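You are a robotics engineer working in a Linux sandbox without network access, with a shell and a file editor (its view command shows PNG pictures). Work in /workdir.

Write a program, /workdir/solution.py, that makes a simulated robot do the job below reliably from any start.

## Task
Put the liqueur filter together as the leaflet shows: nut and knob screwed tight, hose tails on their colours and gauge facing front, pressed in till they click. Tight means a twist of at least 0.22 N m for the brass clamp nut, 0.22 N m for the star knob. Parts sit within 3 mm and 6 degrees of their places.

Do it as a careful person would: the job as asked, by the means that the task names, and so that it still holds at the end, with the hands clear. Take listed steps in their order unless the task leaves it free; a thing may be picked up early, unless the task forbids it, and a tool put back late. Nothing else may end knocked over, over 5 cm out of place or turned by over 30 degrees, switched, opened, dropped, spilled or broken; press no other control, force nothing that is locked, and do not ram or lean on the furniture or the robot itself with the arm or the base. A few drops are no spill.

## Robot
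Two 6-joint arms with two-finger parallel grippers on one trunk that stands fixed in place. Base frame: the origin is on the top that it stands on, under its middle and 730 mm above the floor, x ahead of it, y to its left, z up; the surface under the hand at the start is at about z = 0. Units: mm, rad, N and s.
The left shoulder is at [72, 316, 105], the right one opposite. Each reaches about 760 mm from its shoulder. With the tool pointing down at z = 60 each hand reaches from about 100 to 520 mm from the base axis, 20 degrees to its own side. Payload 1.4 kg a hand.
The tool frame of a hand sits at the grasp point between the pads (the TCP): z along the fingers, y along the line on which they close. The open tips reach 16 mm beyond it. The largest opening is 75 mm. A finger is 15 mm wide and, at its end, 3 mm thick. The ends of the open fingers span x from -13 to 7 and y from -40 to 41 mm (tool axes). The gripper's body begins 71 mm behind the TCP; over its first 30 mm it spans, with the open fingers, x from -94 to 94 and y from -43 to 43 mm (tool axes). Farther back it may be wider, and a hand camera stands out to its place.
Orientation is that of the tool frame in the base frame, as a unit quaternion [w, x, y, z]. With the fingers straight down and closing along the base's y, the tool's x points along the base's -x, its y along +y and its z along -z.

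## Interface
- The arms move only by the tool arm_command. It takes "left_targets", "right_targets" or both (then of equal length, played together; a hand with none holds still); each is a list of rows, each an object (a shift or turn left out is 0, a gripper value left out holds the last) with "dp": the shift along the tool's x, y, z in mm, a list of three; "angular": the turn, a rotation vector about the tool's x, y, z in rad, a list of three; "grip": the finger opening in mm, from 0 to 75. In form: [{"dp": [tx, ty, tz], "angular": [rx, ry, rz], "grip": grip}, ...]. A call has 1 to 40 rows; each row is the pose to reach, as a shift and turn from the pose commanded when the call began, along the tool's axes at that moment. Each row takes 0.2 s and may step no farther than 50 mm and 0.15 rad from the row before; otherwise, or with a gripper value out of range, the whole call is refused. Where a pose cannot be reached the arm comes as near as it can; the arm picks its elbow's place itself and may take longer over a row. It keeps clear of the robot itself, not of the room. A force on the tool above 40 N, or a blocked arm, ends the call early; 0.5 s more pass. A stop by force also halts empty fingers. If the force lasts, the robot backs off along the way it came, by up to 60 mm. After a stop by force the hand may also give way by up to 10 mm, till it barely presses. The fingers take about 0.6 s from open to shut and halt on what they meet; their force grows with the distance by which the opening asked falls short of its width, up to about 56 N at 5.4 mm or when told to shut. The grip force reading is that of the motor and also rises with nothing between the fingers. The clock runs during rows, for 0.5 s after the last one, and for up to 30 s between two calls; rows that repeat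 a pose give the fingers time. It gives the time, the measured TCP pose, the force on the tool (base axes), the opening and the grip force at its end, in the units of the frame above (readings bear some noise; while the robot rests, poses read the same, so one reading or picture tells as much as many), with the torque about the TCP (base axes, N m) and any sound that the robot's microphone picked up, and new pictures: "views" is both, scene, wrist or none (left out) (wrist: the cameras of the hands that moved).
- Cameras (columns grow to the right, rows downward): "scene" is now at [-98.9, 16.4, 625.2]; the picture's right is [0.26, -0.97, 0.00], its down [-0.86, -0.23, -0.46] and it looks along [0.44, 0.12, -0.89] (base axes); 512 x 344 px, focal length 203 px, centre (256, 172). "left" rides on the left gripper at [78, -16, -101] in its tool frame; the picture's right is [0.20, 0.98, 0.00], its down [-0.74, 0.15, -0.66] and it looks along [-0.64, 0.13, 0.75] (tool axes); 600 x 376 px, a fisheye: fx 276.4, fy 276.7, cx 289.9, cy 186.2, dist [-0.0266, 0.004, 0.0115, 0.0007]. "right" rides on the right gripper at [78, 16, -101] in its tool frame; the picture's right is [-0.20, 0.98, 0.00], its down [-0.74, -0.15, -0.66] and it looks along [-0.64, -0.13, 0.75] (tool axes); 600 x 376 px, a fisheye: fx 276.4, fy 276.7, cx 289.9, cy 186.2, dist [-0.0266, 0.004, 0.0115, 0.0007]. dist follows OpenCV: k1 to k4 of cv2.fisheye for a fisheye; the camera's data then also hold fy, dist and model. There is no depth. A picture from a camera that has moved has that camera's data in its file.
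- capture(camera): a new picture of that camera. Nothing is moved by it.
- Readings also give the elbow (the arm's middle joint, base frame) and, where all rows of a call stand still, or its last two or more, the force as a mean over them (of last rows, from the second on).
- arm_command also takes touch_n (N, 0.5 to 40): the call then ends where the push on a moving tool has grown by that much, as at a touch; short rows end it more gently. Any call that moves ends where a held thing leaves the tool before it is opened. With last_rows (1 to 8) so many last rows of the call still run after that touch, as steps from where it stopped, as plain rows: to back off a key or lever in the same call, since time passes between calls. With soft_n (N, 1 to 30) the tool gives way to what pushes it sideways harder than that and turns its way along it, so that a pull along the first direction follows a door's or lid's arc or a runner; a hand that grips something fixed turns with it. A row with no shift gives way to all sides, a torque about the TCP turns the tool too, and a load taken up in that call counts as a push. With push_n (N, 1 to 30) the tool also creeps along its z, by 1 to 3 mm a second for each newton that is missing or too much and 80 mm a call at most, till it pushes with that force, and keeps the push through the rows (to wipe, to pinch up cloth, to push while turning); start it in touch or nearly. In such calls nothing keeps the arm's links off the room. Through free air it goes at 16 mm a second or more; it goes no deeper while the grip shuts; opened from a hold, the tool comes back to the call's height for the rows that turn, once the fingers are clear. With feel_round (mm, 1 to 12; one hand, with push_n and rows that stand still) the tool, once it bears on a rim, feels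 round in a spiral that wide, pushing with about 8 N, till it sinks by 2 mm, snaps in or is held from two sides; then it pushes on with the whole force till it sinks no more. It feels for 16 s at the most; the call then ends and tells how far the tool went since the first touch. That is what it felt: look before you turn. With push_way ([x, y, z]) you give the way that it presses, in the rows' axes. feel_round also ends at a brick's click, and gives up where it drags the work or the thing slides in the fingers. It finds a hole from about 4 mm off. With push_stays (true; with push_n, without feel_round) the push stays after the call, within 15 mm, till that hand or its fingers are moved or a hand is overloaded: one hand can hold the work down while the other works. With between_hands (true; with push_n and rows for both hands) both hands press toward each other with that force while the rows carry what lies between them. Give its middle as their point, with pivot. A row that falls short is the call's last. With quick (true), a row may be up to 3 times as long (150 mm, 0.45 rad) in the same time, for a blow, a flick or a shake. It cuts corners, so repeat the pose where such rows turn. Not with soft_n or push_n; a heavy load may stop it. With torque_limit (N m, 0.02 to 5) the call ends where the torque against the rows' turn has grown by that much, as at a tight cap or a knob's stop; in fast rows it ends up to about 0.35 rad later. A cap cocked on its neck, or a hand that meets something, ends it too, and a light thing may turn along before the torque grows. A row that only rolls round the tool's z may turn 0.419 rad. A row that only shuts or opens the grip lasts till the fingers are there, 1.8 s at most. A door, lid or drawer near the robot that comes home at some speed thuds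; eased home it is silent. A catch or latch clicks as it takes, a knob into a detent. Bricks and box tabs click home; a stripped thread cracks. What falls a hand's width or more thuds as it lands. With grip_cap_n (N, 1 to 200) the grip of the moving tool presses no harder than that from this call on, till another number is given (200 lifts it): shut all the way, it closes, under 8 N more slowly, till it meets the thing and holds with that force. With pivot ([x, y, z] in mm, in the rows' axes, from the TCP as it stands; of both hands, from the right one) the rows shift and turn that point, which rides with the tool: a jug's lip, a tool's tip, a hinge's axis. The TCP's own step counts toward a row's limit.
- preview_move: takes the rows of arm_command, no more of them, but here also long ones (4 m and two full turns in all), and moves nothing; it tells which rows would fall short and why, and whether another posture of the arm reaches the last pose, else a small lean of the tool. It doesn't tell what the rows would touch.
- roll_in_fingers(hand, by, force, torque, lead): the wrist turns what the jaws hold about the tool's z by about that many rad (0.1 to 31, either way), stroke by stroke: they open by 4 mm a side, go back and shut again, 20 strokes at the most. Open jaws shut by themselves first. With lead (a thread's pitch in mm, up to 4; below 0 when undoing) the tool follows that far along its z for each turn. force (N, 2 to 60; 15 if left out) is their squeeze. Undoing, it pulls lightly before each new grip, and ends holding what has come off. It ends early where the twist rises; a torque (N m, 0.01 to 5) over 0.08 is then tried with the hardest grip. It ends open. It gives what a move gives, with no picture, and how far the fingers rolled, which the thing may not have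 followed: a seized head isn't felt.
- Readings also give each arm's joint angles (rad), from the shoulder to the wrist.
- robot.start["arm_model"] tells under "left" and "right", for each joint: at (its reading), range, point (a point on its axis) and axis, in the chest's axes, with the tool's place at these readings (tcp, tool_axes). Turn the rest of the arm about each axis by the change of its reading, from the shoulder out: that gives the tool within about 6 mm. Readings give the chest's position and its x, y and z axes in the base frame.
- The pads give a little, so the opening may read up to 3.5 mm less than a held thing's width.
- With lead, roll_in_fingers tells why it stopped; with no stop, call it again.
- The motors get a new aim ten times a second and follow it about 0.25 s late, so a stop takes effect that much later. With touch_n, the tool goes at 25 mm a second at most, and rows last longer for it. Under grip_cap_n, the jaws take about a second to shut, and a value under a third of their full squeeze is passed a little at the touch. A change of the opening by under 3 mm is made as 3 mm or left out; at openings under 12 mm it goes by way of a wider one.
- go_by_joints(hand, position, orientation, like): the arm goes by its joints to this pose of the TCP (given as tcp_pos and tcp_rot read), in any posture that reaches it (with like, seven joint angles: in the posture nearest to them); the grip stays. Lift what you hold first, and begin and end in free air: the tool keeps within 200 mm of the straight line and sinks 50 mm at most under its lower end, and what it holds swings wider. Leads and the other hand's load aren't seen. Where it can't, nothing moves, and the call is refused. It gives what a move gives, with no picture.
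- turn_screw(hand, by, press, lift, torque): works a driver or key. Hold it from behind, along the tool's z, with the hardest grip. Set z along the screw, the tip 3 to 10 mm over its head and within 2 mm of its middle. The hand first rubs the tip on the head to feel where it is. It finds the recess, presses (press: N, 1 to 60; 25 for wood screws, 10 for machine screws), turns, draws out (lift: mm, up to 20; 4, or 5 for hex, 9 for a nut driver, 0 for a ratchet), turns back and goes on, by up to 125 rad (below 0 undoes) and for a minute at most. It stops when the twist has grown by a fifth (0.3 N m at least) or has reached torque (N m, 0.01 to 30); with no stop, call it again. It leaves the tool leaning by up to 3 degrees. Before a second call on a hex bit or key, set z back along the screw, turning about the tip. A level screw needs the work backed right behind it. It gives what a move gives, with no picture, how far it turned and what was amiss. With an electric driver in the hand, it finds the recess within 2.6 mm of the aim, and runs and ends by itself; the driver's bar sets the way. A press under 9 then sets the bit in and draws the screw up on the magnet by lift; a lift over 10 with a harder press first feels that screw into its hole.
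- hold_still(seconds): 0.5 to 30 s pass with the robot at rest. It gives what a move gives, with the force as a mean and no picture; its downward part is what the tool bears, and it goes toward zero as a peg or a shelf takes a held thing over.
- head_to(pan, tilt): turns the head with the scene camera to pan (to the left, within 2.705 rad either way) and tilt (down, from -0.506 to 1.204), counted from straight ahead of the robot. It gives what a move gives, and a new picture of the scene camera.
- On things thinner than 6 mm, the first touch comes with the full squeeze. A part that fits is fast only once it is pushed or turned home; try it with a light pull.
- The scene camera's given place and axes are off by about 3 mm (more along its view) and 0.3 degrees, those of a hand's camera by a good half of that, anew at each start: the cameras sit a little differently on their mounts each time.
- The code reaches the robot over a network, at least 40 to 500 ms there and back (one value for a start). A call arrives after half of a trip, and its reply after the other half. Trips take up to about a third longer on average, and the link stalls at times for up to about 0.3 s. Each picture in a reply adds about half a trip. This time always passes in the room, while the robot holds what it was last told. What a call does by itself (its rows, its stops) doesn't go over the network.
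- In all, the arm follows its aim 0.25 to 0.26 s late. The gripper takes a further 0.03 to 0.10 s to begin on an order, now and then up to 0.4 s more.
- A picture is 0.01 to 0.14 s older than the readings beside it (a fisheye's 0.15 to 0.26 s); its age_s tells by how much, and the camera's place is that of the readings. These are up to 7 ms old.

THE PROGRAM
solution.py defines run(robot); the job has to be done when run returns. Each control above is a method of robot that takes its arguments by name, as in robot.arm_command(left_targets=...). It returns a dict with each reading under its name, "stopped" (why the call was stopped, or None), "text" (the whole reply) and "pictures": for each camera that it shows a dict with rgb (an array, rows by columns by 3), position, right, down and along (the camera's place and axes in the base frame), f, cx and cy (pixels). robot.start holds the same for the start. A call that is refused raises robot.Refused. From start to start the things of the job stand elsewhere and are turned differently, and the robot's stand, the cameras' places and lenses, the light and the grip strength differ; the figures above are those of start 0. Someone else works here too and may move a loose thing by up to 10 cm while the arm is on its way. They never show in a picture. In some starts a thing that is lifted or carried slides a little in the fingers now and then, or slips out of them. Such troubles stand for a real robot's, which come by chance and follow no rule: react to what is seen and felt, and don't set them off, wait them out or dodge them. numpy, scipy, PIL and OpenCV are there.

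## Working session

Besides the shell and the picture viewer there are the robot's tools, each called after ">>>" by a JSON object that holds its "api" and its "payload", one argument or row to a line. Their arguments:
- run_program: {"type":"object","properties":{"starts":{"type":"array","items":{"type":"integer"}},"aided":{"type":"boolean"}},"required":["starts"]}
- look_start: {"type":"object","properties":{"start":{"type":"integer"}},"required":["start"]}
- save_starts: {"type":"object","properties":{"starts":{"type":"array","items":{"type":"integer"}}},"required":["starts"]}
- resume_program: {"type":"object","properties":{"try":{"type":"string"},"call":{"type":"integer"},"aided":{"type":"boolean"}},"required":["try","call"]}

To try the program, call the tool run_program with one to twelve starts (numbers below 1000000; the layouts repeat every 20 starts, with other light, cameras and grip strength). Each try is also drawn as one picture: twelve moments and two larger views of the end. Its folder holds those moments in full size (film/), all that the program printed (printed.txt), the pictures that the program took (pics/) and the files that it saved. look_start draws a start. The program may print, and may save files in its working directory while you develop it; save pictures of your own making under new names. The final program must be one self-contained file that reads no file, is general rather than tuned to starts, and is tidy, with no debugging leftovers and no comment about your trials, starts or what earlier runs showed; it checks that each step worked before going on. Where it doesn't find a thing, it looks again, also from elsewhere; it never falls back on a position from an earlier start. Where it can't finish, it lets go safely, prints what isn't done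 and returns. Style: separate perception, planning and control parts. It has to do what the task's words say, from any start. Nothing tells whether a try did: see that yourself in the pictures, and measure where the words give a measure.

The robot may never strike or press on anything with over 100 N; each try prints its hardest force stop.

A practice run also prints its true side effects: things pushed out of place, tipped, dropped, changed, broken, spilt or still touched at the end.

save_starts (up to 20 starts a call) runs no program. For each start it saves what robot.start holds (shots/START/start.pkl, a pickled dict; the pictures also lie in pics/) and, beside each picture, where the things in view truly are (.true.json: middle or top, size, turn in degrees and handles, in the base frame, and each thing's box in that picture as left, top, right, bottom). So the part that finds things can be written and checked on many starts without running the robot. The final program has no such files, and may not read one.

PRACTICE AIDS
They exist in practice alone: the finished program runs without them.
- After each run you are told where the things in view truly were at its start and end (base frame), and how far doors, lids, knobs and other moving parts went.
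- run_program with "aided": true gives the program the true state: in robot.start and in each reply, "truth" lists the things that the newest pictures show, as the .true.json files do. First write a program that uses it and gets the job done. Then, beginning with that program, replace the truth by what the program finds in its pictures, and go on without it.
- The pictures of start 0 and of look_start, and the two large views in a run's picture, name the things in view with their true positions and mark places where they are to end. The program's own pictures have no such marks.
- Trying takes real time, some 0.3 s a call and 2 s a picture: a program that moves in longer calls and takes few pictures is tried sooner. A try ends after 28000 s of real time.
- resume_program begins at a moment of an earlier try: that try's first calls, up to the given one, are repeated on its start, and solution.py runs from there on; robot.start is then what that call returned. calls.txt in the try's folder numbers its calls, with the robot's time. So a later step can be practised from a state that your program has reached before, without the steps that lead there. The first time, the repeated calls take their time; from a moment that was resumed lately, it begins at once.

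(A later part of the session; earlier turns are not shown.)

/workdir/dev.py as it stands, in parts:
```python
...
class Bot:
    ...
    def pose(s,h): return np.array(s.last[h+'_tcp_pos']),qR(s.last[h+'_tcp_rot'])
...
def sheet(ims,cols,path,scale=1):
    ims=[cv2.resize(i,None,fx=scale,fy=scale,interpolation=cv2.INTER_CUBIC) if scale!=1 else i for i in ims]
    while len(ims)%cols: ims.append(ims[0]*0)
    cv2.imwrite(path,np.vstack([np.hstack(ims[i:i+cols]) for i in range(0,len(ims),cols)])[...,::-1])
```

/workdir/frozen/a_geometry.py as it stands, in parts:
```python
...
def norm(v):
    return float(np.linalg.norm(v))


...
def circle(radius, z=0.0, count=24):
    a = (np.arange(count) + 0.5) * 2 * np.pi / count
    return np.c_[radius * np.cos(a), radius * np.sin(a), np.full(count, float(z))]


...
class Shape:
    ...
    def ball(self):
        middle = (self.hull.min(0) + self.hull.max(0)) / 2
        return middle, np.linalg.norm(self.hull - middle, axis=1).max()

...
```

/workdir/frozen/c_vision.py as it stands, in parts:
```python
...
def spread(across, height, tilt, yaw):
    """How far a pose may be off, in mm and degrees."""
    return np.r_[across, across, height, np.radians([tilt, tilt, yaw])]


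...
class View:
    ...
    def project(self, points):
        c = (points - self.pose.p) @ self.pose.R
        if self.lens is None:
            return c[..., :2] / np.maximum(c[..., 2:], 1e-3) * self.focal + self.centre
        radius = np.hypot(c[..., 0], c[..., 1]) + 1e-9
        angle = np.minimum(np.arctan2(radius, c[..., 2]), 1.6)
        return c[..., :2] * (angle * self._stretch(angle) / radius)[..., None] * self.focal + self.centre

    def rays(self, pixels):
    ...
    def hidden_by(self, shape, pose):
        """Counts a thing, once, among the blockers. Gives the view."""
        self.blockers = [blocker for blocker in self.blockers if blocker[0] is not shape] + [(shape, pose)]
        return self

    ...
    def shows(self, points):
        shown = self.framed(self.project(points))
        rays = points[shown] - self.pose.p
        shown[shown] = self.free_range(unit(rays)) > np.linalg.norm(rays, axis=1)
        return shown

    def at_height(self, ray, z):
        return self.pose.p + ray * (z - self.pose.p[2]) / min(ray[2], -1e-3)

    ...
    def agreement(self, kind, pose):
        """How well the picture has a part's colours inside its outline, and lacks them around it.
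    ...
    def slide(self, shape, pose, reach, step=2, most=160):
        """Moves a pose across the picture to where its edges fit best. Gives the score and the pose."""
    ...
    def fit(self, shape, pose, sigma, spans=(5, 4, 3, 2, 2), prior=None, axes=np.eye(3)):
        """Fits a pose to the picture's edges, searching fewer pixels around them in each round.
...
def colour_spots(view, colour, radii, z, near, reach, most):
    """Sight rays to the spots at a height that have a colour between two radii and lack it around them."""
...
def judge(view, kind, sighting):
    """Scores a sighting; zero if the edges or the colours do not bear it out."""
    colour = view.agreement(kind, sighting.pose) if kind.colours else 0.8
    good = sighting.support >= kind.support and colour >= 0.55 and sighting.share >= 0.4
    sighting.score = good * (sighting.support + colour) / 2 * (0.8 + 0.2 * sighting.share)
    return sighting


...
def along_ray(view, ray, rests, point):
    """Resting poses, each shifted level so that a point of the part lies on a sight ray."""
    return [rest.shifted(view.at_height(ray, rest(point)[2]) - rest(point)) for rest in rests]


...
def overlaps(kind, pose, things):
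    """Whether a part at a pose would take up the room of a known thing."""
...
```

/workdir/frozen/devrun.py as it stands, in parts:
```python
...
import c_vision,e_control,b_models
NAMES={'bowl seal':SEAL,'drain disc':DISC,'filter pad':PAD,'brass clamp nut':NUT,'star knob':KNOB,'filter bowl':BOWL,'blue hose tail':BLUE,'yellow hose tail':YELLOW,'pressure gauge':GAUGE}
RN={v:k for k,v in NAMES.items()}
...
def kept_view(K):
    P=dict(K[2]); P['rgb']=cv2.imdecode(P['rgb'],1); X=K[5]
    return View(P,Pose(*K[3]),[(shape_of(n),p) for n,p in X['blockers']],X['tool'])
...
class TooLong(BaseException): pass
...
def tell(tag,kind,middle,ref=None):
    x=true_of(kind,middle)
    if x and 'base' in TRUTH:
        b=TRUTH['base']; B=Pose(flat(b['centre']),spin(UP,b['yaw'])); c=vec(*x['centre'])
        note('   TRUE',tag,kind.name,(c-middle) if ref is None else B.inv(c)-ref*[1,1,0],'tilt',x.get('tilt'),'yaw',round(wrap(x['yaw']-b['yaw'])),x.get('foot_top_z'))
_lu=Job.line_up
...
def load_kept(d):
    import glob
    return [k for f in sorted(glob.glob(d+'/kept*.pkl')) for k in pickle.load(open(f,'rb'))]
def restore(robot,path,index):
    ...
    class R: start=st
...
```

View /workdir/v/a.png

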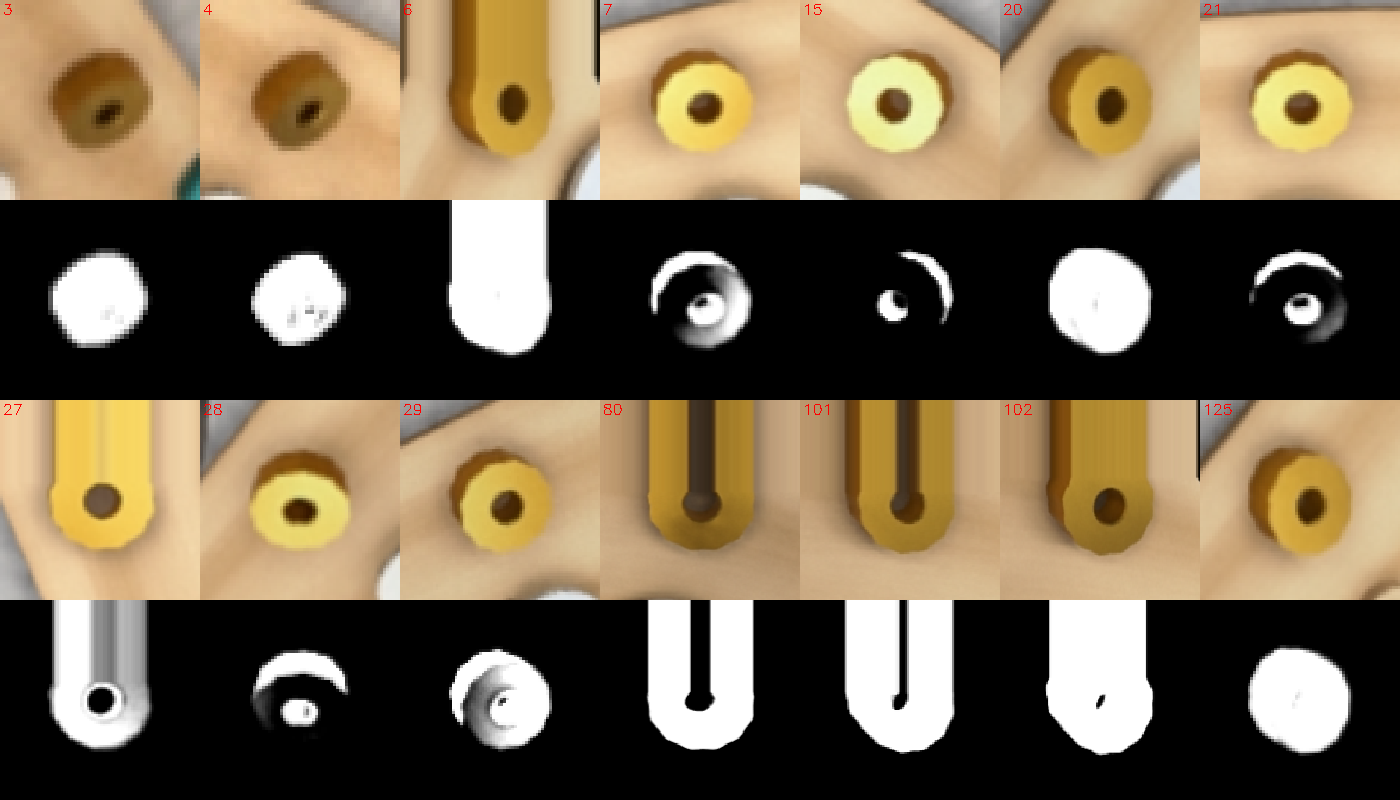

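```bash
cd /workdir && cat src/b_models.py; awk '/STEP 12/,0' runs/058_start439/log.txt | cut -c1-170 | head -70
```

```text
from a_geometry import *
# ======================================================================================
# Models of the hand and the parts
# ======================================================================================


PAD_POINT = vec(1.5, 0, 11)


@lru_cache(maxsize=None)
def hand_shape(hand, width):
    """The gripper at an opening in whole mm, with the outline that its own camera sees."""
    shape = Shape(2.0)
    tip = [(7, 0, 16), (7, 2.7, 16), (-4, 0, 15), (-4, 2.7, 15)]
    kink = [(7, 0, -12), (7, 7.5, -12), (-28, 0, -12), (-28, 5, -12)]
    root = [(7, 23, -50), (7, 23, -68), (7, 3, -68), (-84, 3, -62), (-84, 23, -68), (-84, 3, -68)]
    outline = [(7.3, 18.5, -38.5), (7.2, 7.6, -12.1), (7.1, 2.7, 15.9), (6.6, 0.2, 15.4),
               (-4.3, 0, 14.8), (-23.1, 0.5, -6), (-42.2, 1.9, -27.5)]
    for side in (1, -1):
        for points in (tip + kink, kink + root):
            shape.solids.append(Solid((np.array(points) + EY * width / 2) * [1, side, 1]))
        line = (np.array(outline) + EY * width / 2) * [1, side, 1]
        for a, b in zip(line, line[1:]):
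            shape.line(a, b)
    shape.solids.append(Solid(corners((8, -92), (-48, 48), (-63, -200))))
    return shape


@lru_cache(maxsize=None)
def hand_body(hand, width):
    """All of a hand that can meet something: fingers, body, camera and wrist."""
    side = 16 if hand == "right" else -16
    camera = np.vstack([corners((64, 94), (side - 20, side + 20), (-90, -132)), corners((8,), (-25, 25), (-105, -150))])
    body = Shape()
    body.solids = hand_shape(hand, width).solids[:4] + [
        Solid(corners((8, -94), (-45, 45), (-68, -135))), Solid(camera),
        Solid(corners((-5, -120), (-38, 38), (-135, -275)))]
    body.bulk = np.vstack([solid.points for solid in body.solids[4:]])
    tips = [solid.points for solid in body.solids[:4:2]]
    body.soles = np.vstack([body.hull] + [np.linspace(tip[:4], tip[4:], 9).reshape(-1, 3) for tip in tips])
    return body


DECK, BOSS_TOP, SLEEVE_TOP, THREAD_TOP, ROD_TOP = 40.0, 52.1, 97.4, 110.5, 161.0
PORTS = {"blue tail": vec(-80, -24, DECK), "yellow tail": vec(80, -24, DECK), "gauge": vec(-80, 28, DECK)}


def base_shape():
    shape = Shape().block(114.6, 64.9, 2.8, 13, 6).block(104.9, 49.8, 13, DECK, 4)
    for port in PORTS.values():
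        shape.ring(15.15, 0.6, Pose(port)).ring(7.0, 0.6, Pose(port))
    shape.tube(32.4, DECK, BOSS_TOP - 2.2).ring(30.2, BOSS_TOP)
    shape.tube(32.4, BOSS_TOP - 2.2, BOSS_TOP, top_radius=30.2, rings=False)
    return shape.tube(7.9, BOSS_TOP, SLEEVE_TOP).tube(6.1, SLEEVE_TOP, THREAD_TOP).tube(3.9, THREAD_TOP, ROD_TOP)


def knob_shape():
    angles = np.arange(72) * np.pi / 36
    rays = np.c_[np.cos(angles), np.sin(angles), 0 * angles]
    star = rays * (18.8 + 1.2 * np.cos(6 * angles))[:, None]
    along = unit(np.roll(star, -1, 0) - np.roll(star, 1, 0))
    shape = Shape(1.8)
    for inset, z, slopes in ((0, 13.3, (-90, 0)), (0, 24.4, (0, 50)), (2, 26, (50, 90))):
        shape.add(star - inset * rays + UP * z, along, blunt(np.cross(along, UP), slopes))
    shape.solids.append(Solid(np.vstack([0.96 * star[::6] + UP * z for z in (13.3, 25)]), None, "dark"))
    return shape.tube(10.7, 0, 13.3, colour="dark")


def tail_shape(colour):
    shape = Shape(1.5).tube(5, -12, 0).drum(12, 0, 16, 0.8, colour=colour)
    for low in (16, 22.7, 29.4):
        shape.tube(6.2, low, low + 6.6, top_radius=4.5, rings=False)
    return shape.ring(4.5, 36.6)


def gauge_shape():
    dial = Pose((0, 0, 36.8), spin(EX, 90))
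    shape = Shape(1.8).tube(5, -12, 0).prism(circle(9.3, 0, 6)[:, :2], 0, 15.5, colour="gold")
    shape.drum(22.5, -9, 9, 0.7, dial, "dark").ring(19.8, 9.2, dial)
    shape.solids.append(Solid(dial(np.vstack([circle(20.1, 8), circle(20.1, 9.1)])), None, "light"))
    return shape


def bowl_shape():
    shape = Shape(4.0).tube(41, 0, 4.2).tube(37, 4.2, 85, rings=False).ring(37, 85, step=3)
    shape.tube(14, 88, 105, 6, rings=False).ring(14, 88, step=2)
    return shape.ring(14, 105, step=1.2).ring(6, 105, step=1.5)


def lying(height, rolls=(0,), count=16):
    return [Pose(UP * height, spin(UP, yaw) @ spin(EY, 90) @ spin(UP, roll))
            for yaw in np.arange(count) * 360 / count for roll in rolls]


def upright(height=0.0, yaws=(0,)):
    return [Pose(UP * height, spin(UP, yaw)) for yaw in yaws]


@dataclass(eq=False)
class Kind:
    """A sort of part: its shape, the coloured spot by which it is found, and how it may rest."""

    name: str
    shape: Shape
    colours: tuple
    radii: tuple
    middle: float
    rests: list
    count: int = 1
    round: bool = True
    support: float = 0.6
    squeeze: float = 30.0
    lies: tuple = (np.eye(3),)
    tilts: tuple = ()

    @cached_property
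    def falls(self):
        """The poses on the bare table in which it may come to rest after a fall."""
        turns = [spin(UP, yaw) @ spin(EY, tilt) for tilt in self.tilts for yaw in range(0, 360 if tilt < 180 else 60, 15)]
        return [Pose(-UP * (self.shape.hull @ R[2]).min(), R) for R in turns + [rest.R for rest in self.rests]]


@dataclass(eq=False)
class Part:
    """A part and where it is: in the base frame, or in the tool frame while a hand holds it."""

    kind: Kind
    pose: Pose
    mounted: bool = False
    sure: bool = True

    @property
    def middle(self):
        return self.pose(self.kind.shape.ball[0])


BOARD_TOP, RAIL_TOP, RACK_TOP = 8.0, 16.0, 21.0
SIDEWAYS = spin(EY, 90)
TAIL_RESTS = upright(RACK_TOP) + lying(16)
GAUGE_RESTS = upright(RACK_TOP, range(0, 360, 30)) + lying(14, (90, 270)) + lying(20, (45, 135, 225, 315))
GAUGE_RESTS += lying(23, (0, 180))
BOWL_RESTS = upright(6) + [Pose(UP * 6, spin(UP, yaw) @ spin(EY, 10)) for yaw in range(0, 360, 60)]

BASE = base_shape()
DISC_BOARD, BOWL_BOARD = Shape().block(109, 135, 0, BOARD_TOP, 8), Shape().block(135, 130, 0, BOARD_TOP, 8)
BOARD_FIXTURES = [(Shape().block(15, 90, BOARD_TOP, RACK_TOP - 0.5), Pose((-85, 0, 0)))]
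PLATE = Shape().block(36, 100, 0, 10)
PLATES = [(PLATE, Pose((60, y, 0))) for y in (300, -300)]
NECK = Shape(1.0).tube(14, DECK + 93, DECK + 110, 6).tube(3.9, DECK + 110, ROD_TOP)
SEAL = Kind("seal", Shape().tube(41.5, 0, 5, 33.8, colour="red"), ("red",), (32, 43), 3, upright(RAIL_TOP),
            squeeze=10, tilts=(20, 40, 60))
DISC = Kind("drain disc", Shape().tube(28.8, 0, 9.8, 8.8, colour="teal"), ("teal",), (9, 29), 5, upright(5), 4,
            tilts=(22, 45, 68, 90))
PAD = Kind("filter pad", Shape().tube(29, 0, 4, 9, colour="light"), ("white",), (10, 28), 2, upright(RAIL_TOP), 3,
           squeeze=14, tilts=(22, 45, 68))
NUT = Kind("clamp nut", Shape(2.0).tube(18.45, 0, 14, 6.6, colour="gold"), ("gold",), (0, 18), 7, upright(6),
           tilts=(45, 90))
KNOB = Kind("star knob", knob_shape(), ("dark",), (0, 19), 18, upright(6, (0, 15, 30, 45)), round=False,
            tilts=(60, 90, 135, 180))
BOWL = Kind("bowl", bowl_shape(), (), (), 105, BOWL_RESTS, support=0.38, tilts=(93,))
BLUE = Kind("blue tail", tail_shape("blue"), ("blue",), (0, 12), 8, TAIL_RESTS, support=0.52, lies=(SIDEWAYS,))
YELLOW = Kind("yellow tail", tail_shape("yellow"), ("yellow",), (0, 12), 8, TAIL_RESTS, support=0.52, lies=(SIDEWAYS,))
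GAUGE = Kind("gauge", gauge_shape(), ("dark", "white"), (0, 17), 36.8, GAUGE_RESTS, round=False,
             lies=(spin(EX, 90), spin(EX, -90), spin(EY, 69), spin(EY, -69)))
FITTINGS = (GAUGE, BLUE, YELLOW)
LOOSE_IN_PORT = {GAUGE: UP * 1.0, BLUE: UP * 4.0, YELLOW: UP * 4.0}
KINDS = (SEAL, DISC, PAD, NUT, KNOB, BOWL, BLUE, YELLOW, GAUGE)
 1118 STEP 12 put on the bowl t=1118.4
 1118 plan bowl [ 399.7 -269.5   58.9] right 1.94 (48, 0, 0, 0, (0.0), (0.0), (95.0)) 52 direct
 1123 see bowl 0.64 0.52 0.83 [ 15.3   3.2  -4.6  -0.7  -0.5 -13.7] #139
 1123 TROUBLE put on the bowl the bowl has moved
 1131 located 0.85 [258. 130.   0.] 3.29
 1131 plan bowl [ 412.9 -267.1   54.4] right 2.41 (-48, 0, 0, 0, (0.0), (0.0), (95.0)) 52 direct
 1139 see bowl 0.62 0.47 0.86 [  7.5 -11.7  -7.2  -8.4  -4.9   0. ] #140
 1139 TROUBLE put on the bowl the bowl has moved
 1147 located 0.85 [258.  130.    0.1] 3.28
 1147 plan bowl [ 415.9 -271.1   47.9] right 0.93 (48, 0, 0, 0, (0.0), (0.0), (95.0)) 52 direct
 1153 see bowl 0.00 0.28 0.86 [13.1  3.2  2.8  0.3  0.3 -0. ] #141
 1153 TROUBLE put on the bowl the camera does not find the bowl
 1159 located 0.85 [258. 130.   0.] 3.28
 1162 changes [([ 415.9, -271.1,   47.9])] #142 #143
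 1167 rate bowl [474.9 -96.6  54. ] 9 0.45 2
 1167 rate bowl [223.2  52.4  57.5] 10 0.00 0
 1167 found bowl [(([ 477.2, -103.5,   58.7]), 10)]
 1172 rate bowl [ 409.6 -265.2   59.8] 8 0.34 4
 1172 rate bowl [474.9 -96.6  54. ] 9 0.54 4
 1172 rate bowl [223.2  52.4  57.5] 10 0.00 0
 1172 found bowl [(([476.5, -94.6,  61. ]), 14)]
 1172 plan bowl [476.5 -94.6  61. ] right 4.50 (-48, 0, 0, 0, (0.0), (0.0), (95.0)) 52 direct
 1181 see bowl 0.00 0.19 1.00 [ 26.4  -5.7   3.5  -4.2 -13.6   0. ] #144
 1181 TROUBLE put on the bowl the camera does not find the bowl
 1191 located 0.85 [258. 130.   0.] 3.28
 1194 changes [([476.5, -94.6,  61. ])] #145 #146
 1199 rate bowl [ 410.3 -268.2   57.3] 9 0.23 2
 1199 rate bowl [175.5  68.2  54.9] 14 0.00 0
 1199 found bowl [] #147 #148 #149
 1223 rate bowl [ 414.1 -268.4   51. ] 10 0.25 3
 1223 rate bowl [466.3 498.6  48.3] 11 0.00 3
 1223 rate bowl [420.1 461.   66.1] 12 0.19 3
 1223 rate bowl [496.4 -83.3  60.4] 11 0.19 2
 1223 rate bowl [403.8 -93.9  60.9] 1 0.18 3
 1223 rate bowl [450.1 255.8  51.4] 11 0.00 2
 1223 found bowl [] #150 #151 #152
 1246 rate bowl [492.4 243.8  58.9] 3 0.00 2
 1246 found bowl [] #153
 1256 found bowl [] #154 #155 #156
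 1282 rate bowl [ 414.6 -268.    55.2] 10 0.39 3
 1282 rate bowl [160.7  -7.5  56.2] 9 0.15 3
 1282 found bowl [(([ 403.7, -267.5,   58.3]), 9)]
 1290 rate bowl [ 414.6 -268.    55.2] 10 0.41 5
 1290 rate bowl [160.7  -7.5  56.2] 9 0.15 3
 1290 found bowl [(([ 403.7, -267.5,   58.3]), 9)]
 1290 plan bowl [ 403.7 -267.5   58.3] right 3.00 (48, 0, 0, 0, (0.0), (0.0), (95.0)) 52 direct
 1299 see bowl 0.61 0.47 0.82 [12.1 -0.5 -6.3 -0.4 -2.4 -0.2] #157
 1299 TROUBLE put on the bowl the bowl has moved
```

```bash
cd /workdir && grep -n "bowl" runs/058_start439/log.txt | head -12 | cut -c1-150; python3 - <<'E'
from devrun import *
from dev import sheet
K=load_kept('runs/058_start439')
ims=[]
for i in (139,140,141,142,145,157):
    v=kept_view(K[i]); c=vec(413,-268,58); px=v.project(c); r=int(v.focal[0]/norm(c-v.pose.p)*95)
    k=450/2/r; M=np.array([[k,0,225-k*px[0]],[0,k,225-k*px[1]]]); im=cv2.warpAffine(v.rgb,M,(450,450),flags=cv2.INTER_CUBIC)
    for U in K[i][4]:
        for u in U[::2]*k+M[:,2]: cv2.circle(im,tuple((u*4).round().astype(int)),3,(255,0,255),-1,cv2.LINE_AA,2)
    cv2.putText(im,str(i),(3,14),0,.5,(255,255,0)); ims.append(im)
    print(i,[ {k:x[k] for k in x if k in('centre','tilt','yaw','foot_top_z','size')} for x in K[i][5]['truth'] if x['name']=='filter bowl'])
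sheet(ims,3,'/workdir/v/a.png')
E
```

```text
24:   61 rate bowl [ 410.7 -269.5   50.3] 10 0.55 2
25:   61 rate bowl [276.1   3.1  53.9] 14 0.05 7
26:   61 rate bowl [303.6 282.3  57.4] 9 0.00 6
27:   61 rate bowl [ 276.5 -146.    65.9] 2 0.00 8
28:   61 found bowl [(([ 399.7, -269.5,   58.9]), 10)]
272: 1118 STEP 12 put on the bowl t=1118.4
273: 1118 plan bowl [ 399.7 -269.5   58.9] right 1.94 (48, 0, 0, 0, (0.0), (0.0), (95.0)) 52 direct
274: 1123 see bowl 0.64 0.52 0.83 [ 15.3   3.2  -4.6  -0.7  -0.5 -13.7] #139
275: 1123 TROUBLE put on the bowl the bowl has moved
277: 1131 plan bowl [ 412.9 -267.1   54.4] right 2.41 (-48, 0, 0, 0, (0.0), (0.0), (95.0)) 52 direct
278: 1139 see bowl 0.62 0.47 0.86 [  7.5 -11.7  -7.2  -8.4  -4.9   0. ] #140
279: 1139 TROUBLE put on the bowl the bowl has moved
139 [{'centre': [413.0, -268.0, 58.0], 'size': [82.0, 82.0, 105.0], 'yaw': 32.0, 'tilt': 9, 'foot_top_z': [-1.0, 117.0]}]
140 [{'centre': [413.0, -268.0, 58.0], 'size': [82.0, 82.0, 105.0], 'yaw': 32.0, 'tilt': 9, 'foot_top_z': [-1.0, 117.0]}]
141 [{'centre': [413.0, -268.0, 58.0], 'size': [82.0, 82.0, 105.0], 'yaw': 32.0, 'tilt': 9, 'foot_top_z': [-1.0, 117.0]}]
142 [{'centre': [413.0, -268.0, 58.0], 'size': [82.0, 82.0, 105.0], 'yaw': 32.0, 'tilt': 9, 'foot_top_z': [-1.0, 117.0]}]
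145 [{'centre': [413.0, -268.0, 58.0], 'size': [82.0, 82.0, 105.0], 'yaw': 32.0, 'tilt': 9, 'foot_top_z': [-1.0, 117.0]}]
157 [{'centre': [413.0, -268.0, 58.0], 'size': [82.0, 82.0, 105.0], 'yaw': 32.0, 'tilt': 9, 'foot_top_z': [-1.0, 117.0]}]
```

View /workdir/v/a.png

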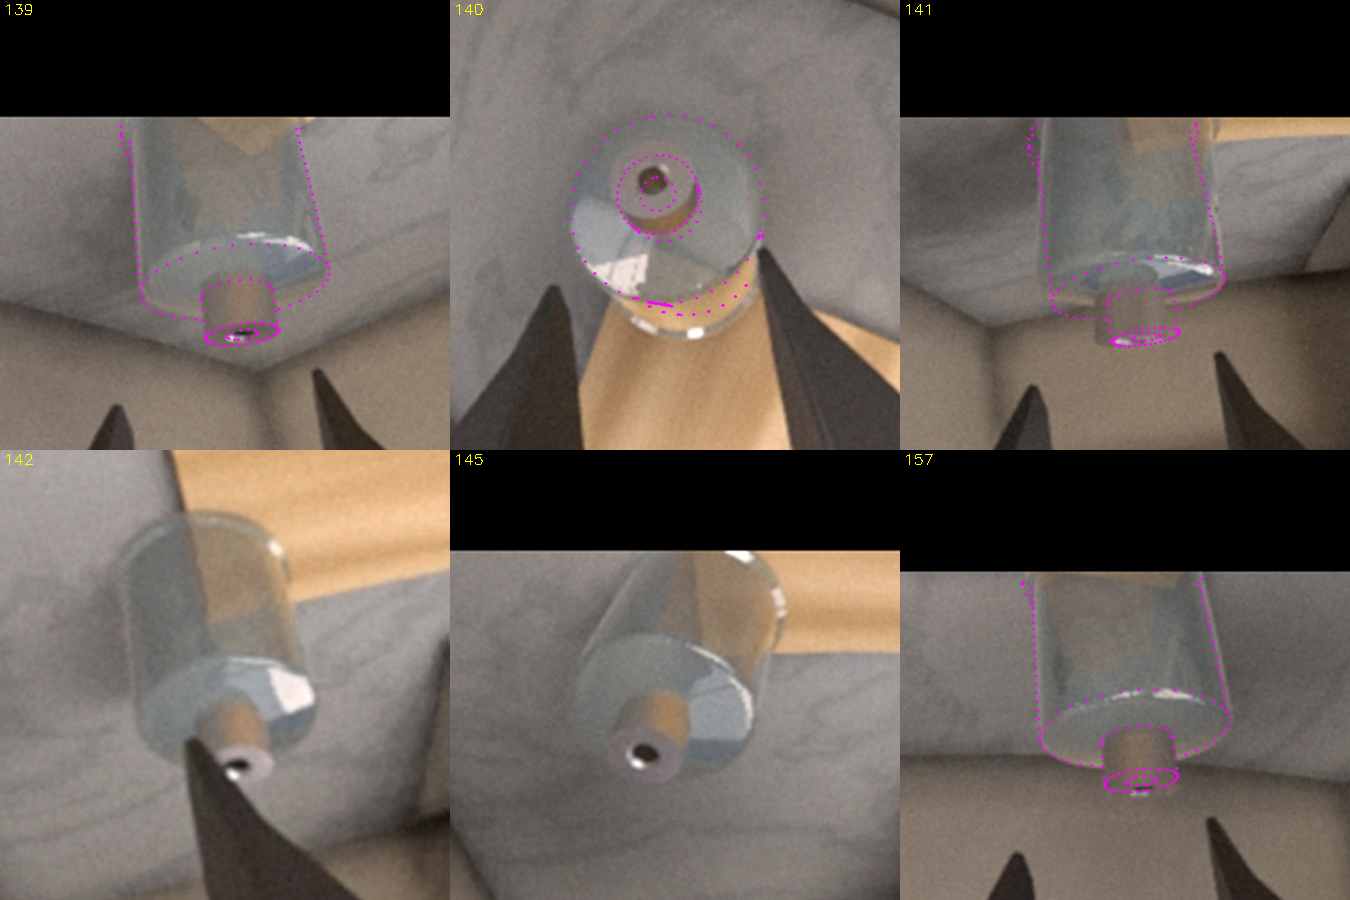

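```bash
cd /workdir && awk '/STEP 15/,0' runs/058_start427/log.txt | cut -c1-150 | head -90
```

```text
 1591 STEP 15 press in the gauge t=1590.7
 1591 plan gauge [ 205.1 -430.9   20.7] right 10.16 (-90, 0, 0, 0, (0.0), (0.0), (34.0)) 40 table
 1628 see gauge 0.00 0.77 1.00 [ 0.8 -2.6 -3.5 -2.7  0.6 -0.2] #170
 1634 see gauge 0.00 0.74 1.00 [ 1.2  0.1  1.6  2.3  0.2 -0.2] #171
 1639 at [ 0.2 -0.2  0.4 -0.2 -0.1  0. ]
 1642 width 17.30 28.60
 1644 load 0.79 0.55 [ 0.3 -0.3 -0.8  0.4  0.1  0.2] #172
 1656 load 0.81 0.56 [-0.4 -0.1  0.6 -0.5 -0.4 -0.2] #173
 1673    TRUE let go gauge [-1.   1.  -0.5] tilt 69 yaw 132 [-16.0, 51.0]
 1673 see gauge 0.73 0.71 1.00 [-0.1 -0.7 -1.1  0.7 -1.   0.3] #174
 1673 plan gauge [139.8 -60.9  17. ] right 6.27 (-30, 0, 0, 0, (0.0), (0.0), (34.0)) 40 stand
 1686 see gauge 0.76 0.84 1.00 [ 17.8  13.2  11.6  16.3 -17.4  -1.6] #175
 1686 TROUBLE press in the gauge the gauge has moved
 1699 located 0.77 [258.4 -84.8  -0. ] -92.44
 1699 plan gauge [156.3 -48.1  18.9] right 11.16 (-56, 0, 0, 0, (0.0), (0.0), (34.0)) 40 stand
 1714 see gauge 0.75 0.82 1.00 [ 0.2 -0.3 -5.4 -2.9  2.7  0.1] #176
 1722 see gauge 0.66 0.75 1.00 [-3.  -3.9  3.5 -0.4  0.5 -1.4] #177
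 1727 at [0.5 1.6 0.5 0.  0.2 0.1]
 1729 width 17.70 28.10
 1731 load 0.76 0.53 [ 1.5 -0.9 -1.3 -1.3  0.  -0. ] #178
 1743 load 0.80 0.51 [ 1.1  0.1 -0.1 -0.5 -0.1 -0.1] #179
 1743 base 0.79 0.13 105 [-2.4  3.2  3.  -0.   0.5  0. ] #180
 1748 load 0.81 0.51 [ 0.1  0.1 -0.4  0.1  0.  -0.1] #181
 1748 base 0.78 0.14 115 [ 0.5 -0.2  3.6 -0.1  0.4 -0.1] #182
 1748 off [ 1.1 -0.6 -2.8 -0.1 -0.4  0.3]
 1752 load 0.82 0.51 [-0.2 -0.   0.3 -0.2 -0.  -0. ] #183
 1752 base 0.78 0.14 115 [-0.6  0.7  3.5 -0.1  0.5  0.1] #184
 1752 off [ 2.1 -1.1 -1.9  0.  -0.  -0.3]
 1757 load 0.77 0.51 [-0.6  0.1  1.3 -0.3 -0.1 -0.2] #185
 1757 base 0.79 0.13 109 [ 0.1 -0.3  3.6 -0.2  0.5 -0. ] #186
 1757 off [-2.9  0.5 -1.   0.2 -0.1  0.1]
 1761 load 0.78 0.51 [ 0.   0.  -0.1  0.   0.  -0. ] #187
 1761 base 0.76 0.14 116 [-0.4 -0.1  4.  -0.1  0.5  0. ] #188
 1761 off [ 0.4 -0.2 -1.7 -0.1  0.2 -0.1]
 1761    TRUE lined gauge [ 1.9  3.3 91. ] tilt 17 yaw 45 [50.0, 131.0]
 1767 entered 3.60
 1771    TRUE let go gauge [ 70.  -48.8 -36.7] tilt 165 yaw -143 [-6.0, 74.0]
 1771 base 0.74 0.23 189 [ 0.5 -0.1  4.6 -0.   0.7  0.1] #189
 1771 seated 0.00 0.18 1.00 [ 0.6 -0.8  0.2  0.1  0.  -2.3] #190
 1771 TROUBLE press in the gauge the port does not show the gauge
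 1781 located 0.78 [258.4 -84.8  -0. ] -92.43
 1784 changes [([360.4, -47.9,  20. ]), ([  87.7, -588.2,   20. ]), ([ 208.1, -393.8,   20. ]), ([287.9, -10. ,  64.6])] #191 #192
 1793 rate gauge [ 189.  -102.2   78.4] 17 0.58 1
 1793 rate gauge [192.7 -60.1  74.1] 10 0.53 1
 1793 rate gauge [ 187.8 -107.9   79.5] 63 0.00 0
 1793 found gauge [(([ 188.9, -102.9,   78.7]), 18)]
 1793 plan gauge [ 188.9 -102.9   78.7] right 2.77 (10, 90, -8, 0, (0.0), (0.0), (34.0)) 64 direct
 1820 see gauge 0.00 0.20 0.59 [ 6.8 14.2 -5.5 11.5 13.7 -6.2] #193
 1820 TROUBLE press in the gauge the camera does not find the gauge
 1834 located 0.78 [258.4 -84.8  -0. ] -92.42
 1837 changes [([361.1, -48.1,  20. ]), ([  88. , -589.1,   20. ]), ([ 208.1, -393.8,   20. ]), ([ 188.9, -102.9,   78.7])] #194 #195
 1847 rate gauge [ 188.8 -104.    78.7] 15 0.38 1
 1847 rate gauge [199.5 -93.6  40.1] 15 0.00 0
 1847 rate gauge [ 192.5 -106.1   65. ] 85 0.00 0
 1847 found gauge [(([188.5, -97.8,  80.7]), 17)]
 1867 rate gauge [ 190.6 -142.5   48.6] 13 0.38 2
 1867 rate gauge [ 188.8 -104.    78.7] 15 0.46 3
 1867 rate gauge [199.5 -93.6  40.1] 15 0.30 2
 1867 rate gauge [ 192.5 -106.1   65. ] 85 0.00 2
 1867 rate gauge [191.3 -41.1  68.9] 85 0.00 2
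 1867 found gauge [(([ 187.6, -107.6,   71.9]), 18)]
 1867 plan gauge [ 187.6 -107.6   71.9] left 5.04 (0, 90, 0, 0, (0.0), (0.0), (34.0)) 64 stand
 1913 see gauge 0.64 0.66 0.77 [  2.8  12.3 -27.9   2.5  17.5  -0.4] #196
 1913 TROUBLE press in the gauge the gauge has moved
 1931 located 0.78 [258.4 -84.8  -0. ] -92.43
 1931 plan gauge [197.5 -96.2  45.2] left 5.46 (42, 270, 0, 0, (0.0), (0.0), (34.0)) 64 stand
 1957 see gauge 0.00 0.24 0.98 [   4.1   -6.4    4.9    0.2    2.1 -172.7] #197
 1957 TROUBLE press in the gauge the camera does not find the gauge
```

```bash
cd /workdir && awk '/STEP 12/,/STEP 13/' runs/058_start425/log.txt | cut -c1-130 | head -60
```

```text
 1177 STEP 12 put on the bowl t=1177.4
 1177 plan bowl [ 440.  -405.6   60.7] right 3.02 (28, 0, 0, 0, (0.0), (0.0), (95.0)) 52 direct
 1182 see bowl 0.69 0.60 0.94 [ 6.2 -1.8 -0.9 -0.3  0.1 -0. ] #137
 1186 see bowl 0.70 0.62 0.92 [ 0.4  0.  -0.3  0.1  0.2 -0. ] #138
 1192 at [-0.3  0.6 -1.3  0.   0.2 -0.2]
 1194 width 27.30 28.40
 1196 load 0.58 0.77 [-0.1 -0.   0.5  0.  -0.3 -0. ] #139
 1203 load 0.58 0.76 [-0.   0.5  0.1 -0.1  0.1  0. ] #140
 1203 base 0.51 0.22 179 [ 2.7  2.   2.1 -0.2  0.3 -0.2] #141
 1216 load 0.52 0.75 [ 0.1  0.2 -0.1 -0.1  0.1  0.1] #142
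 1216 base 0.54 0.22 180 [-1.   0.2  2.2 -0.1  0.5 -0.2] #143
 1220 load 0.51 0.76 [ 0.  -0.1  0.3  0.1  0.2 -0. ] #144
 1220 base 0.57 0.22 178 [-0.1 -0.5  1.6  0.4  0.2  0.2] #145
 1220 off [-0.4 -0.  -0.5 -0.9  0.3 -0.1]
 1220    TRUE lined bowl [  1.9   0.5 170. ] tilt 1 yaw -83 [117.0, 223.0]
 1226 load 0.47 0.76 [-0.8 -0.3  0.9  0.4 -0.2 -0.2] #146
 1226 base 0.47 0.21 171 [ 1.2  5.3  1.  -0.2 -0.1  0.6] #147
 1230 load 0.52 0.76 [-0.5  0.9  0.5 -0.6 -0.1  0.3] #148
 1230 base 0.43 0.15 127 [-4.1 -6.1 -8.4 -0.2  0.4 -0.9] #149
 1230 off [ 3.   6.2  9.4 -0.1  0.2  0.6]
 1234 load 0.47 0.76 [ 0.3  0.4  0.  -0.3  0.2  0.1] #150
 1234 base 0.38 0.22 179 [ 2.7  5.7 -0.1 -0.4 -0.   0.2] #151
 1234 TROUBLE put on the bowl the base is not where it was
 1248 load 0.51 0.76 [ 0.7 -2.2 -1.3  0.7 -0.3 -0.6] #152
 1250 located 0.78 [162.1  -6.8   0.2] 75.92
 1258 load 0.58 0.76 [ 0.8  0.8 -0.6 -0.1  0.2  0. ] #153
 1258 base 0.56 0.19 158 [ 3.6  1.6  1.2 -0.1  0.2  0.1] #154
 1267 load 0.50 0.76 [-0.6  0.5  0.8 -0.2  0.1  0.1] #155
 1267 base 0.56 0.21 174 [-1.5 -1.   2.7  0.2  0.4  0.4] #156
 1271 load 0.52 0.76 [-0.4  0.1  0.4  0.  -0.1 -0. ] #157
 1271 base 0.58 0.22 176 [ 0.8  0.1  1.9  0.2  0.3 -0.2] #158
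 1271 off [0.6 1.6 1.2 0.1 0.1 0. ]
 1271    TRUE lined bowl [  2.2  -0.5 172. ] tilt 0 yaw -82 [119.0, 225.0]
 1276 load 0.51 0.76 [-0.2  0.7  0.4 -0.5  0.1  0.2] #159
 1276 base 0.45 0.22 182 [-0.4 -0.8  2.3 -0.5 -0.4  0. ] #160
 1281 load 0.48 0.76 [ 0.4  0.4 -0.2 -0.3  0.2  0.2] #161
 1281 base 0.49 0.22 180 [ 0.5  2.2  1.4 -0.1  0.7  0.2] #162
 1281 off [-2.3 -3.4  0.3 -0.7 -0.6 -0.3]
 1285 load 0.47 0.76 [-0.1 -0.2  0.2  0.1 -0.  -0.1] #163
 1285 base 0.51 0.22 176 [0.  1.3 1.5 0.2 0.5 0.3] #164
 1285 off [ 0.9 -0.6 -0.6 -0.2 -0.1 -0. ]
 1285    TRUE lined bowl [  2.7  -2.4 138. ] tilt 1 yaw -82 [85.0, 192.0]
 1305 load 0.46 0.76 [-0.1  0.1 -0.  -0.  -0.1  0. ] #165
 1305 down 69.00 0.62 0.49 [-1.4, 2.1, 0.4]
 1314    TRUE let go bowl [ 0.2 -1.  98. ] tilt 0 yaw -82 [45.0, 150.0]
 1314 base 0.68 0.11 93 [-0.4 -2.9  1.9 -0.3 -0.4 -0.6] #166
 1314 seated 1.00 0.39 0.91 [ 1.7 -1.7  0.3 -0.   0.5 -0.3] #167
 1314 TROUBLE put on the bowl the rod does not show the bowl
 1322 located 0.70 [162.1  -6.7   0.2] 75.90
 1333 base 0.90 0.24 197 [-2.3 -1.4  1.1 -0.3  0.4  0.4] #168
 1333 seated 1.00 0.57 0.75 [-0.  -0.2 -1.4 -0.6  0.5  0.2] #169
 1333 base 0.72 0.41 376 [ 2.   0.7  1.8 -0.   0.2 -0.3] #170
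 1333 seated 1.00 0.44 0.63 [-1.9 -0.8 -1.2  0.1  0.3 -0.1] #171
 1333 STEP 13 start the star knob t=1333.3
```

```bash
cd /workdir && python3 show.py 057s374:41 >/dev/null; python3 show.py 058s427:174,175,176,177,178,179,188,190,191 3 450; python3 - <<'E'
from devrun import *
K=load_kept('runs/058_start427')
for i in range(170,191):
    print(i,[ [x.get(k) for k in ('centre','tilt','yaw')] for x in K[i][5]['truth'] if x['name']=='pressure gauge'],[(n,p(UP*23.6).round(0),round(p.tilt),round(p.yaw)) for n,p in K[i][5]['items'] if n=='gauge'])
E
```

```text
170 [[[204.0, -430.0, 20.0], 82, -5.0]] [('gauge', array([ 206., -433.,   17.]), 81, 18)]
171 [[[204.0, -430.0, 20.0], 82, -5.0]] [('gauge', array([ 207., -433.,   19.]), 81, 4)]
172 [[[205.0, -431.0, 45.0], 82, -4.0]] [('gauge', array([ 207., -434.,   45.]), 81, 7)]
173 [[[139.0, -59.0, 56.0], 69, 39.0]] [('gauge', array([140., -61.,  56.]), 70, 39)]
174 [[[139.0, -59.0, 18.0], 69, 40.0]] [('gauge', array([140., -61.,  17.]), 70, 41)]
175 [[[139.0, -59.0, 18.0], 69, 40.0]] [('gauge', array([156., -48.,  19.]), 94, -123)]
176 [[[139.0, -59.0, 18.0], 69, 40.0]] [('gauge', array([156., -49.,  15.]), 90, -45)]
177 [[[139.0, -59.0, 18.0], 69, 40.0]] [('gauge', array([153., -52.,  19.]), 89, -9)]
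178 [[[139.0, -62.0, 40.0], 69, 37.0]] [('gauge', array([152., -55.,  42.]), 89, -9)]
179 [[[293.0, -15.0, 106.0], 16, -47.0]] [('gauge', array([291., -14.,  98.]), 1, -48)]
180 [[[293.0, -15.0, 106.0], 16, -47.0]] []
181 [[[291.0, -12.0, 88.0], 17, -47.0]] [('gauge', array([290., -11.,  81.]), 0, -47)]
182 [[[291.0, -12.0, 88.0], 17, -47.0]] []
183 [[[292.0, -13.0, 89.0], 17, -47.0]] [('gauge', array([290., -11.,  82.]), 0, -48)]
184 [[[292.0, -13.0, 89.0], 17, -47.0]] []
185 [[[288.0, -11.0, 91.0], 17, -47.0]] [('gauge', array([285.,  -9.,  82.]), 0, -47)]
186 [[[288.0, -11.0, 91.0], 17, -47.0]] []
187 [[[291.0, -12.0, 91.0], 17, -47.0]] [('gauge', array([288., -10.,  82.]), 1, -48)]
188 [[[291.0, -12.0, 91.0], 17, -47.0]] []
189 [[[359.0, -58.0, 34.0], 165, 125.0]] []
190 [[[359.0, -58.0, 34.0], 165, 125.0]] [('gauge', array([289., -11.,  69.]), 1, -50)]
```

View /workdir/v/a.png

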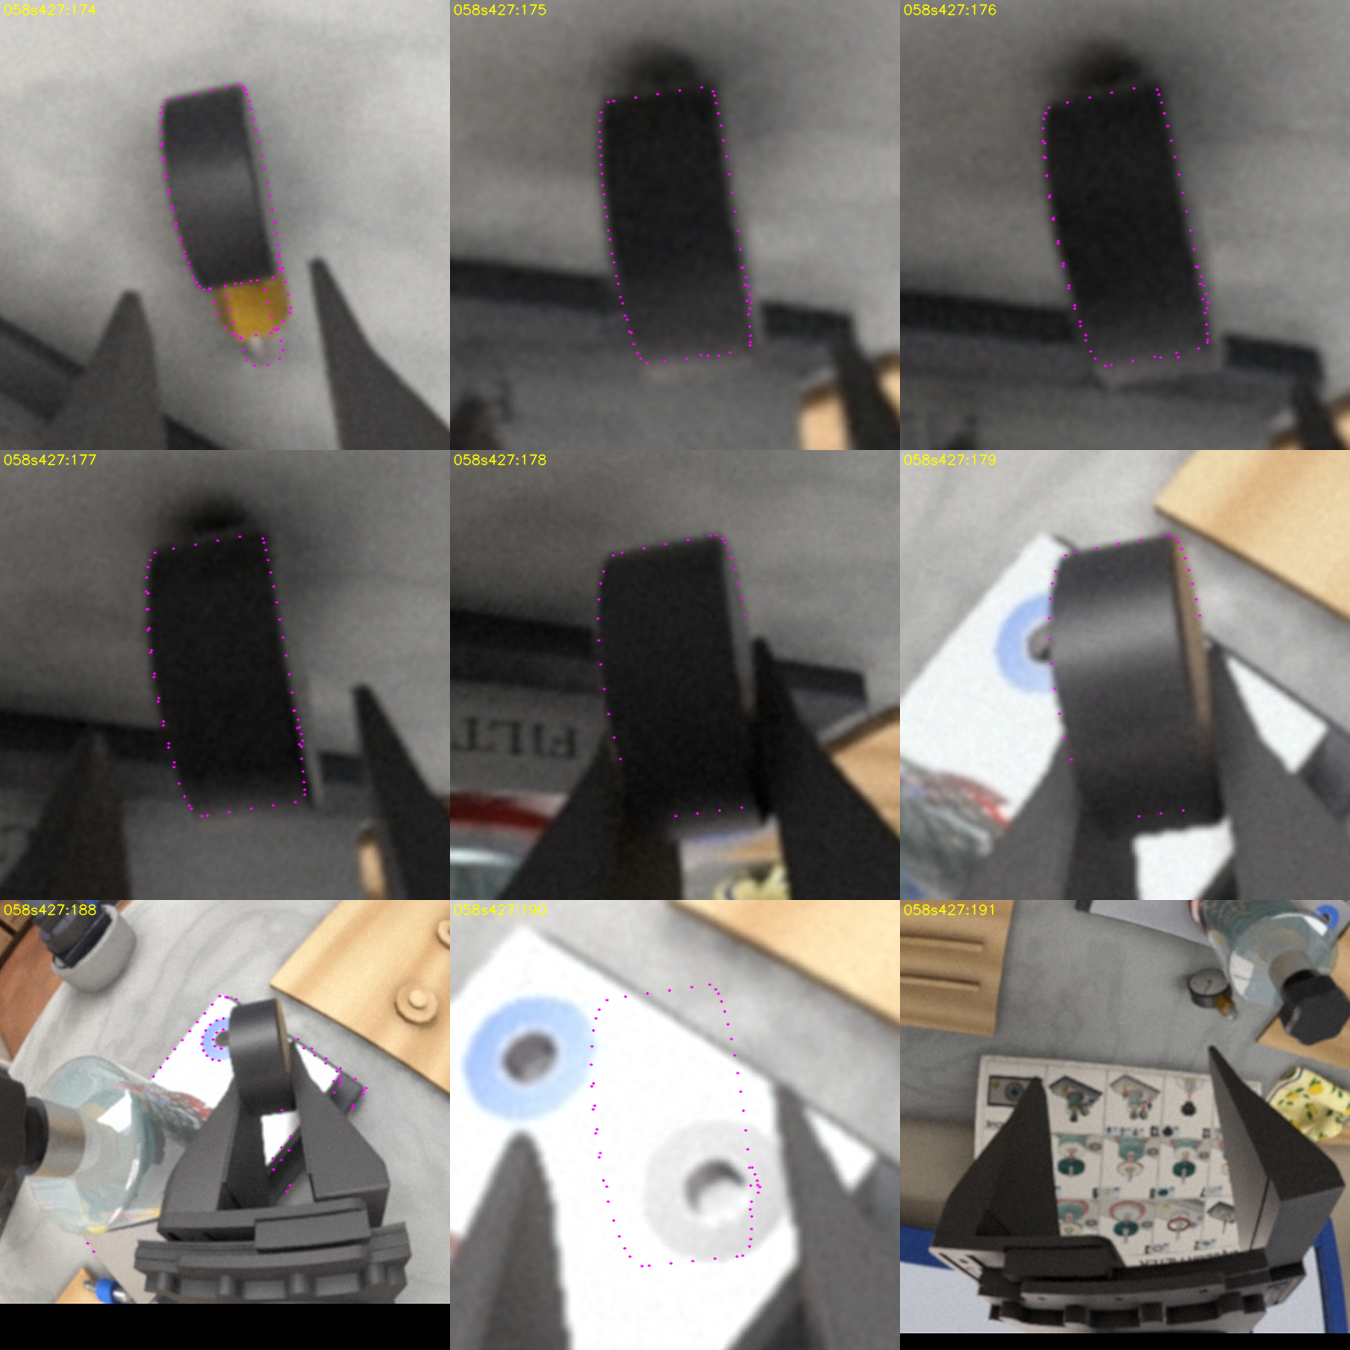

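```bash
cd /workdir && cat > t91.py <<'E'
from devrun import *
from dev import sheet
K=load_kept('runs/058_start427'); job=restore(None,'runs/058_start427',50); w=job.world
things=w.things()+PLATES; ims=[]
c=vec(359,-58,12)
for i in (191,192,194,195):
    v=kept_view(K[i]); v.hidden_by(BASE,w.base)
    print(i,[ {k:x[k] for k in x if k in('centre','tilt','yaw','foot_top_z')} for x in K[i][5]['truth'] if x['name']=='pressure gauge'],v.shows(c[None]),norm(v.pose.p-c))
    for col in GAUGE.colours: print(col,[v.at_height(r,20).round(0)[:2].tolist() for r in colour_spots(v,col,GAUGE.radii,20,None,130,7)])
    px=v.project(c); ray=v.rays(px)
    gs=along_ray(v,ray,GAUGE.falls,GAUGE.shape.ball[0]); scale=v.focal[0]/norm(c-v.pose.p)
    sl=sorted((v.slide(GAUGE.shape,g,int(2+18*scale),1+int(scale)) for g in gs),key=lambda t:-t[0])
    fits=[judge(v,GAUGE,v.fit(GAUGE.shape,p,spread(8,4,12,12),(5,4,3,3,2,2))) for _,p in sl[:10]]
    for f in fits[:6]: print('  ',f.pose(GAUGE.shape.ball[0]),round(f.pose.tilt),'sup %.2f sh %.2f ag %.2f'%(f.support,f.share,v.agreement(GAUGE,f.pose)),f.pose.R[2,1].round(1),overlaps(GAUGE,f.pose,things))
    r=60;k=400/2/r; M=np.array([[k,0,200-k*px[0]],[0,k,200-k*px[1]]]); ims.append(cv2.warpAffine(v.rgb,M,(400,400),flags=cv2.INTER_CUBIC))
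    px=v.project(vec(189,-102,78)); M=np.array([[k,0,200-k*px[0]],[0,k,200-k*px[1]]]); ims.append(cv2.warpAffine(v.rgb,M,(400,400),flags=cv2.INTER_CUBIC))
sheet(ims[::2]+ims[1::2],4,'v/a.png')
E
python3 t91.py
```

```text
191 [{'centre': [359.0, -58.0, 34.0], 'yaw': 125.0, 'tilt': 165, 'foot_top_z': [-6.0, 74.0]}] [ True] 346.7279936919826
dark [[300.0, -204.0], [372.0, 48.0], [380.0, -60.0]]
white [[524.0, 16.0], [536.0, -136.0], [536.0, -176.0], [532.0, -40.0], [528.0, -68.0], [188.0, 136.0], [536.0, -228.0]]
   [355.23 -51.52  23.24] 101 sup 0.73 sh 0.64 ag 0.28 0.0 False
   [364.03 -43.47  13.69] 102 sup 0.66 sh 0.67 ag 0.23 1.0 False
   [377.21 -43.13   9.46] 93 sup 0.64 sh 1.00 ag 0.33 1.0 False
   [354.93 -51.51  21.97] 99 sup 0.72 sh 0.72 ag 0.56 -0.0 False
   [354.7  -51.68  21.83] 98 sup 0.74 sh 0.73 ag 0.56 -0.0 False
   [362.56 -44.51  15.78] 102 sup 0.48 sh 0.76 ag 0.30 -1.0 False
192 [{'centre': [359.0, -58.0, 34.0], 'yaw': 125.0, 'tilt': 165, 'foot_top_z': [-6.0, 74.0]}] [False] 358.06490204061015
dark [[208.0, -4.0], [204.0, -68.0], [80.0, 200.0], [4.0, 56.0], [56.0, 256.0], [84.0, 260.0], [428.0, -20.0]]
white [[516.0, 76.0], [536.0, -40.0], [536.0, -268.0], [536.0, -152.0], [536.0, -132.0], [536.0, -232.0], [536.0, -68.0]]
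   [357.44 -58.5   28.91] 89 sup 0.97 sh 0.06 ag 0.00 -0.7 False
   [357.44 -58.5   28.91] 89 sup 0.97 sh 0.08 ag 0.00 0.7 False
   [361.56 -59.31  34.04] 88 sup 0.96 sh 0.06 ag -0.01 -0.1 False
   [361.55 -59.32  34.04] 88 sup 0.96 sh 0.09 ag -0.01 0.1 False
   [364.5  -53.8   11.61] 93 sup 0.99 sh 0.07 ag 0.00 -1.0 False
   [364.47 -53.81  11.63] 93 sup 0.99 sh 0.10 ag 0.00 1.0 False
194 [{'centre': [359.0, -58.0, 34.0], 'yaw': 125.0, 'tilt': 165, 'foot_top_z': [-6.0, 74.0]}] [ True] 346.15645136549585
dark [[372.0, 44.0], [300.0, -204.0], [376.0, -60.0]]
white [[536.0, -136.0], [536.0, 20.0], [536.0, -176.0], [528.0, -40.0], [532.0, -68.0], [188.0, 132.0], [192.0, 44.0]]
   [363.65 -46.02  13.53] 94 sup 0.57 sh 0.70 ag 0.25 1.0 False
   [356.1  -52.45  23.31] 102 sup 0.71 sh 0.62 ag 0.29 0.0 False
   [377.94 -43.37  11.44] 99 sup 0.64 sh 1.00 ag 0.21 1.0 False
   [355.77 -52.27  24.73] 105 sup 0.47 sh 0.73 ag 0.36 -0.8 False
   [364.11 -44.81  15.25] 105 sup 0.52 sh 0.76 ag 0.30 -1.0 False
   [360.69 -48.93   9.99] 91 sup 0.69 sh 0.58 ag 0.27 1.0 False
195 [{'centre': [359.0, -58.0, 34.0], 'yaw': 125.0, 'tilt': 165, 'foot_top_z': [-6.0, 74.0]}] [False] 358.01295895643085
dark [[4.0, 56.0], [208.0, -4.0], [80.0, 200.0], [204.0, -72.0], [56.0, 256.0], [84.0, 260.0], [428.0, -16.0]]
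white [[516.0, 76.0], [536.0, -40.0], [536.0, -68.0], [536.0, -156.0], [536.0, -264.0], [536.0, -132.0], [536.0, -232.0]]
   [369.74 -54.    17.36] 88 sup 0.96 sh 0.14 ag 0.00 1.0 False
   [369.73 -54.    17.36] 88 sup 0.96 sh 0.09 ag 0.00 -1.0 False
   [358.3  -57.98  30.93] 88 sup 0.95 sh 0.06 ag 0.00 -0.6 False
   [358.3  -57.98  30.93] 88 sup 0.95 sh 0.09 ag 0.00 0.6 False
   [358.63 -58.82  30.93] 91 sup 0.00 sh 0.00 ag 0.00 -0.0 False
   [358.63 -58.82  30.93] 91 sup 0.00 sh 0.00 ag 0.00 0.0 False
```

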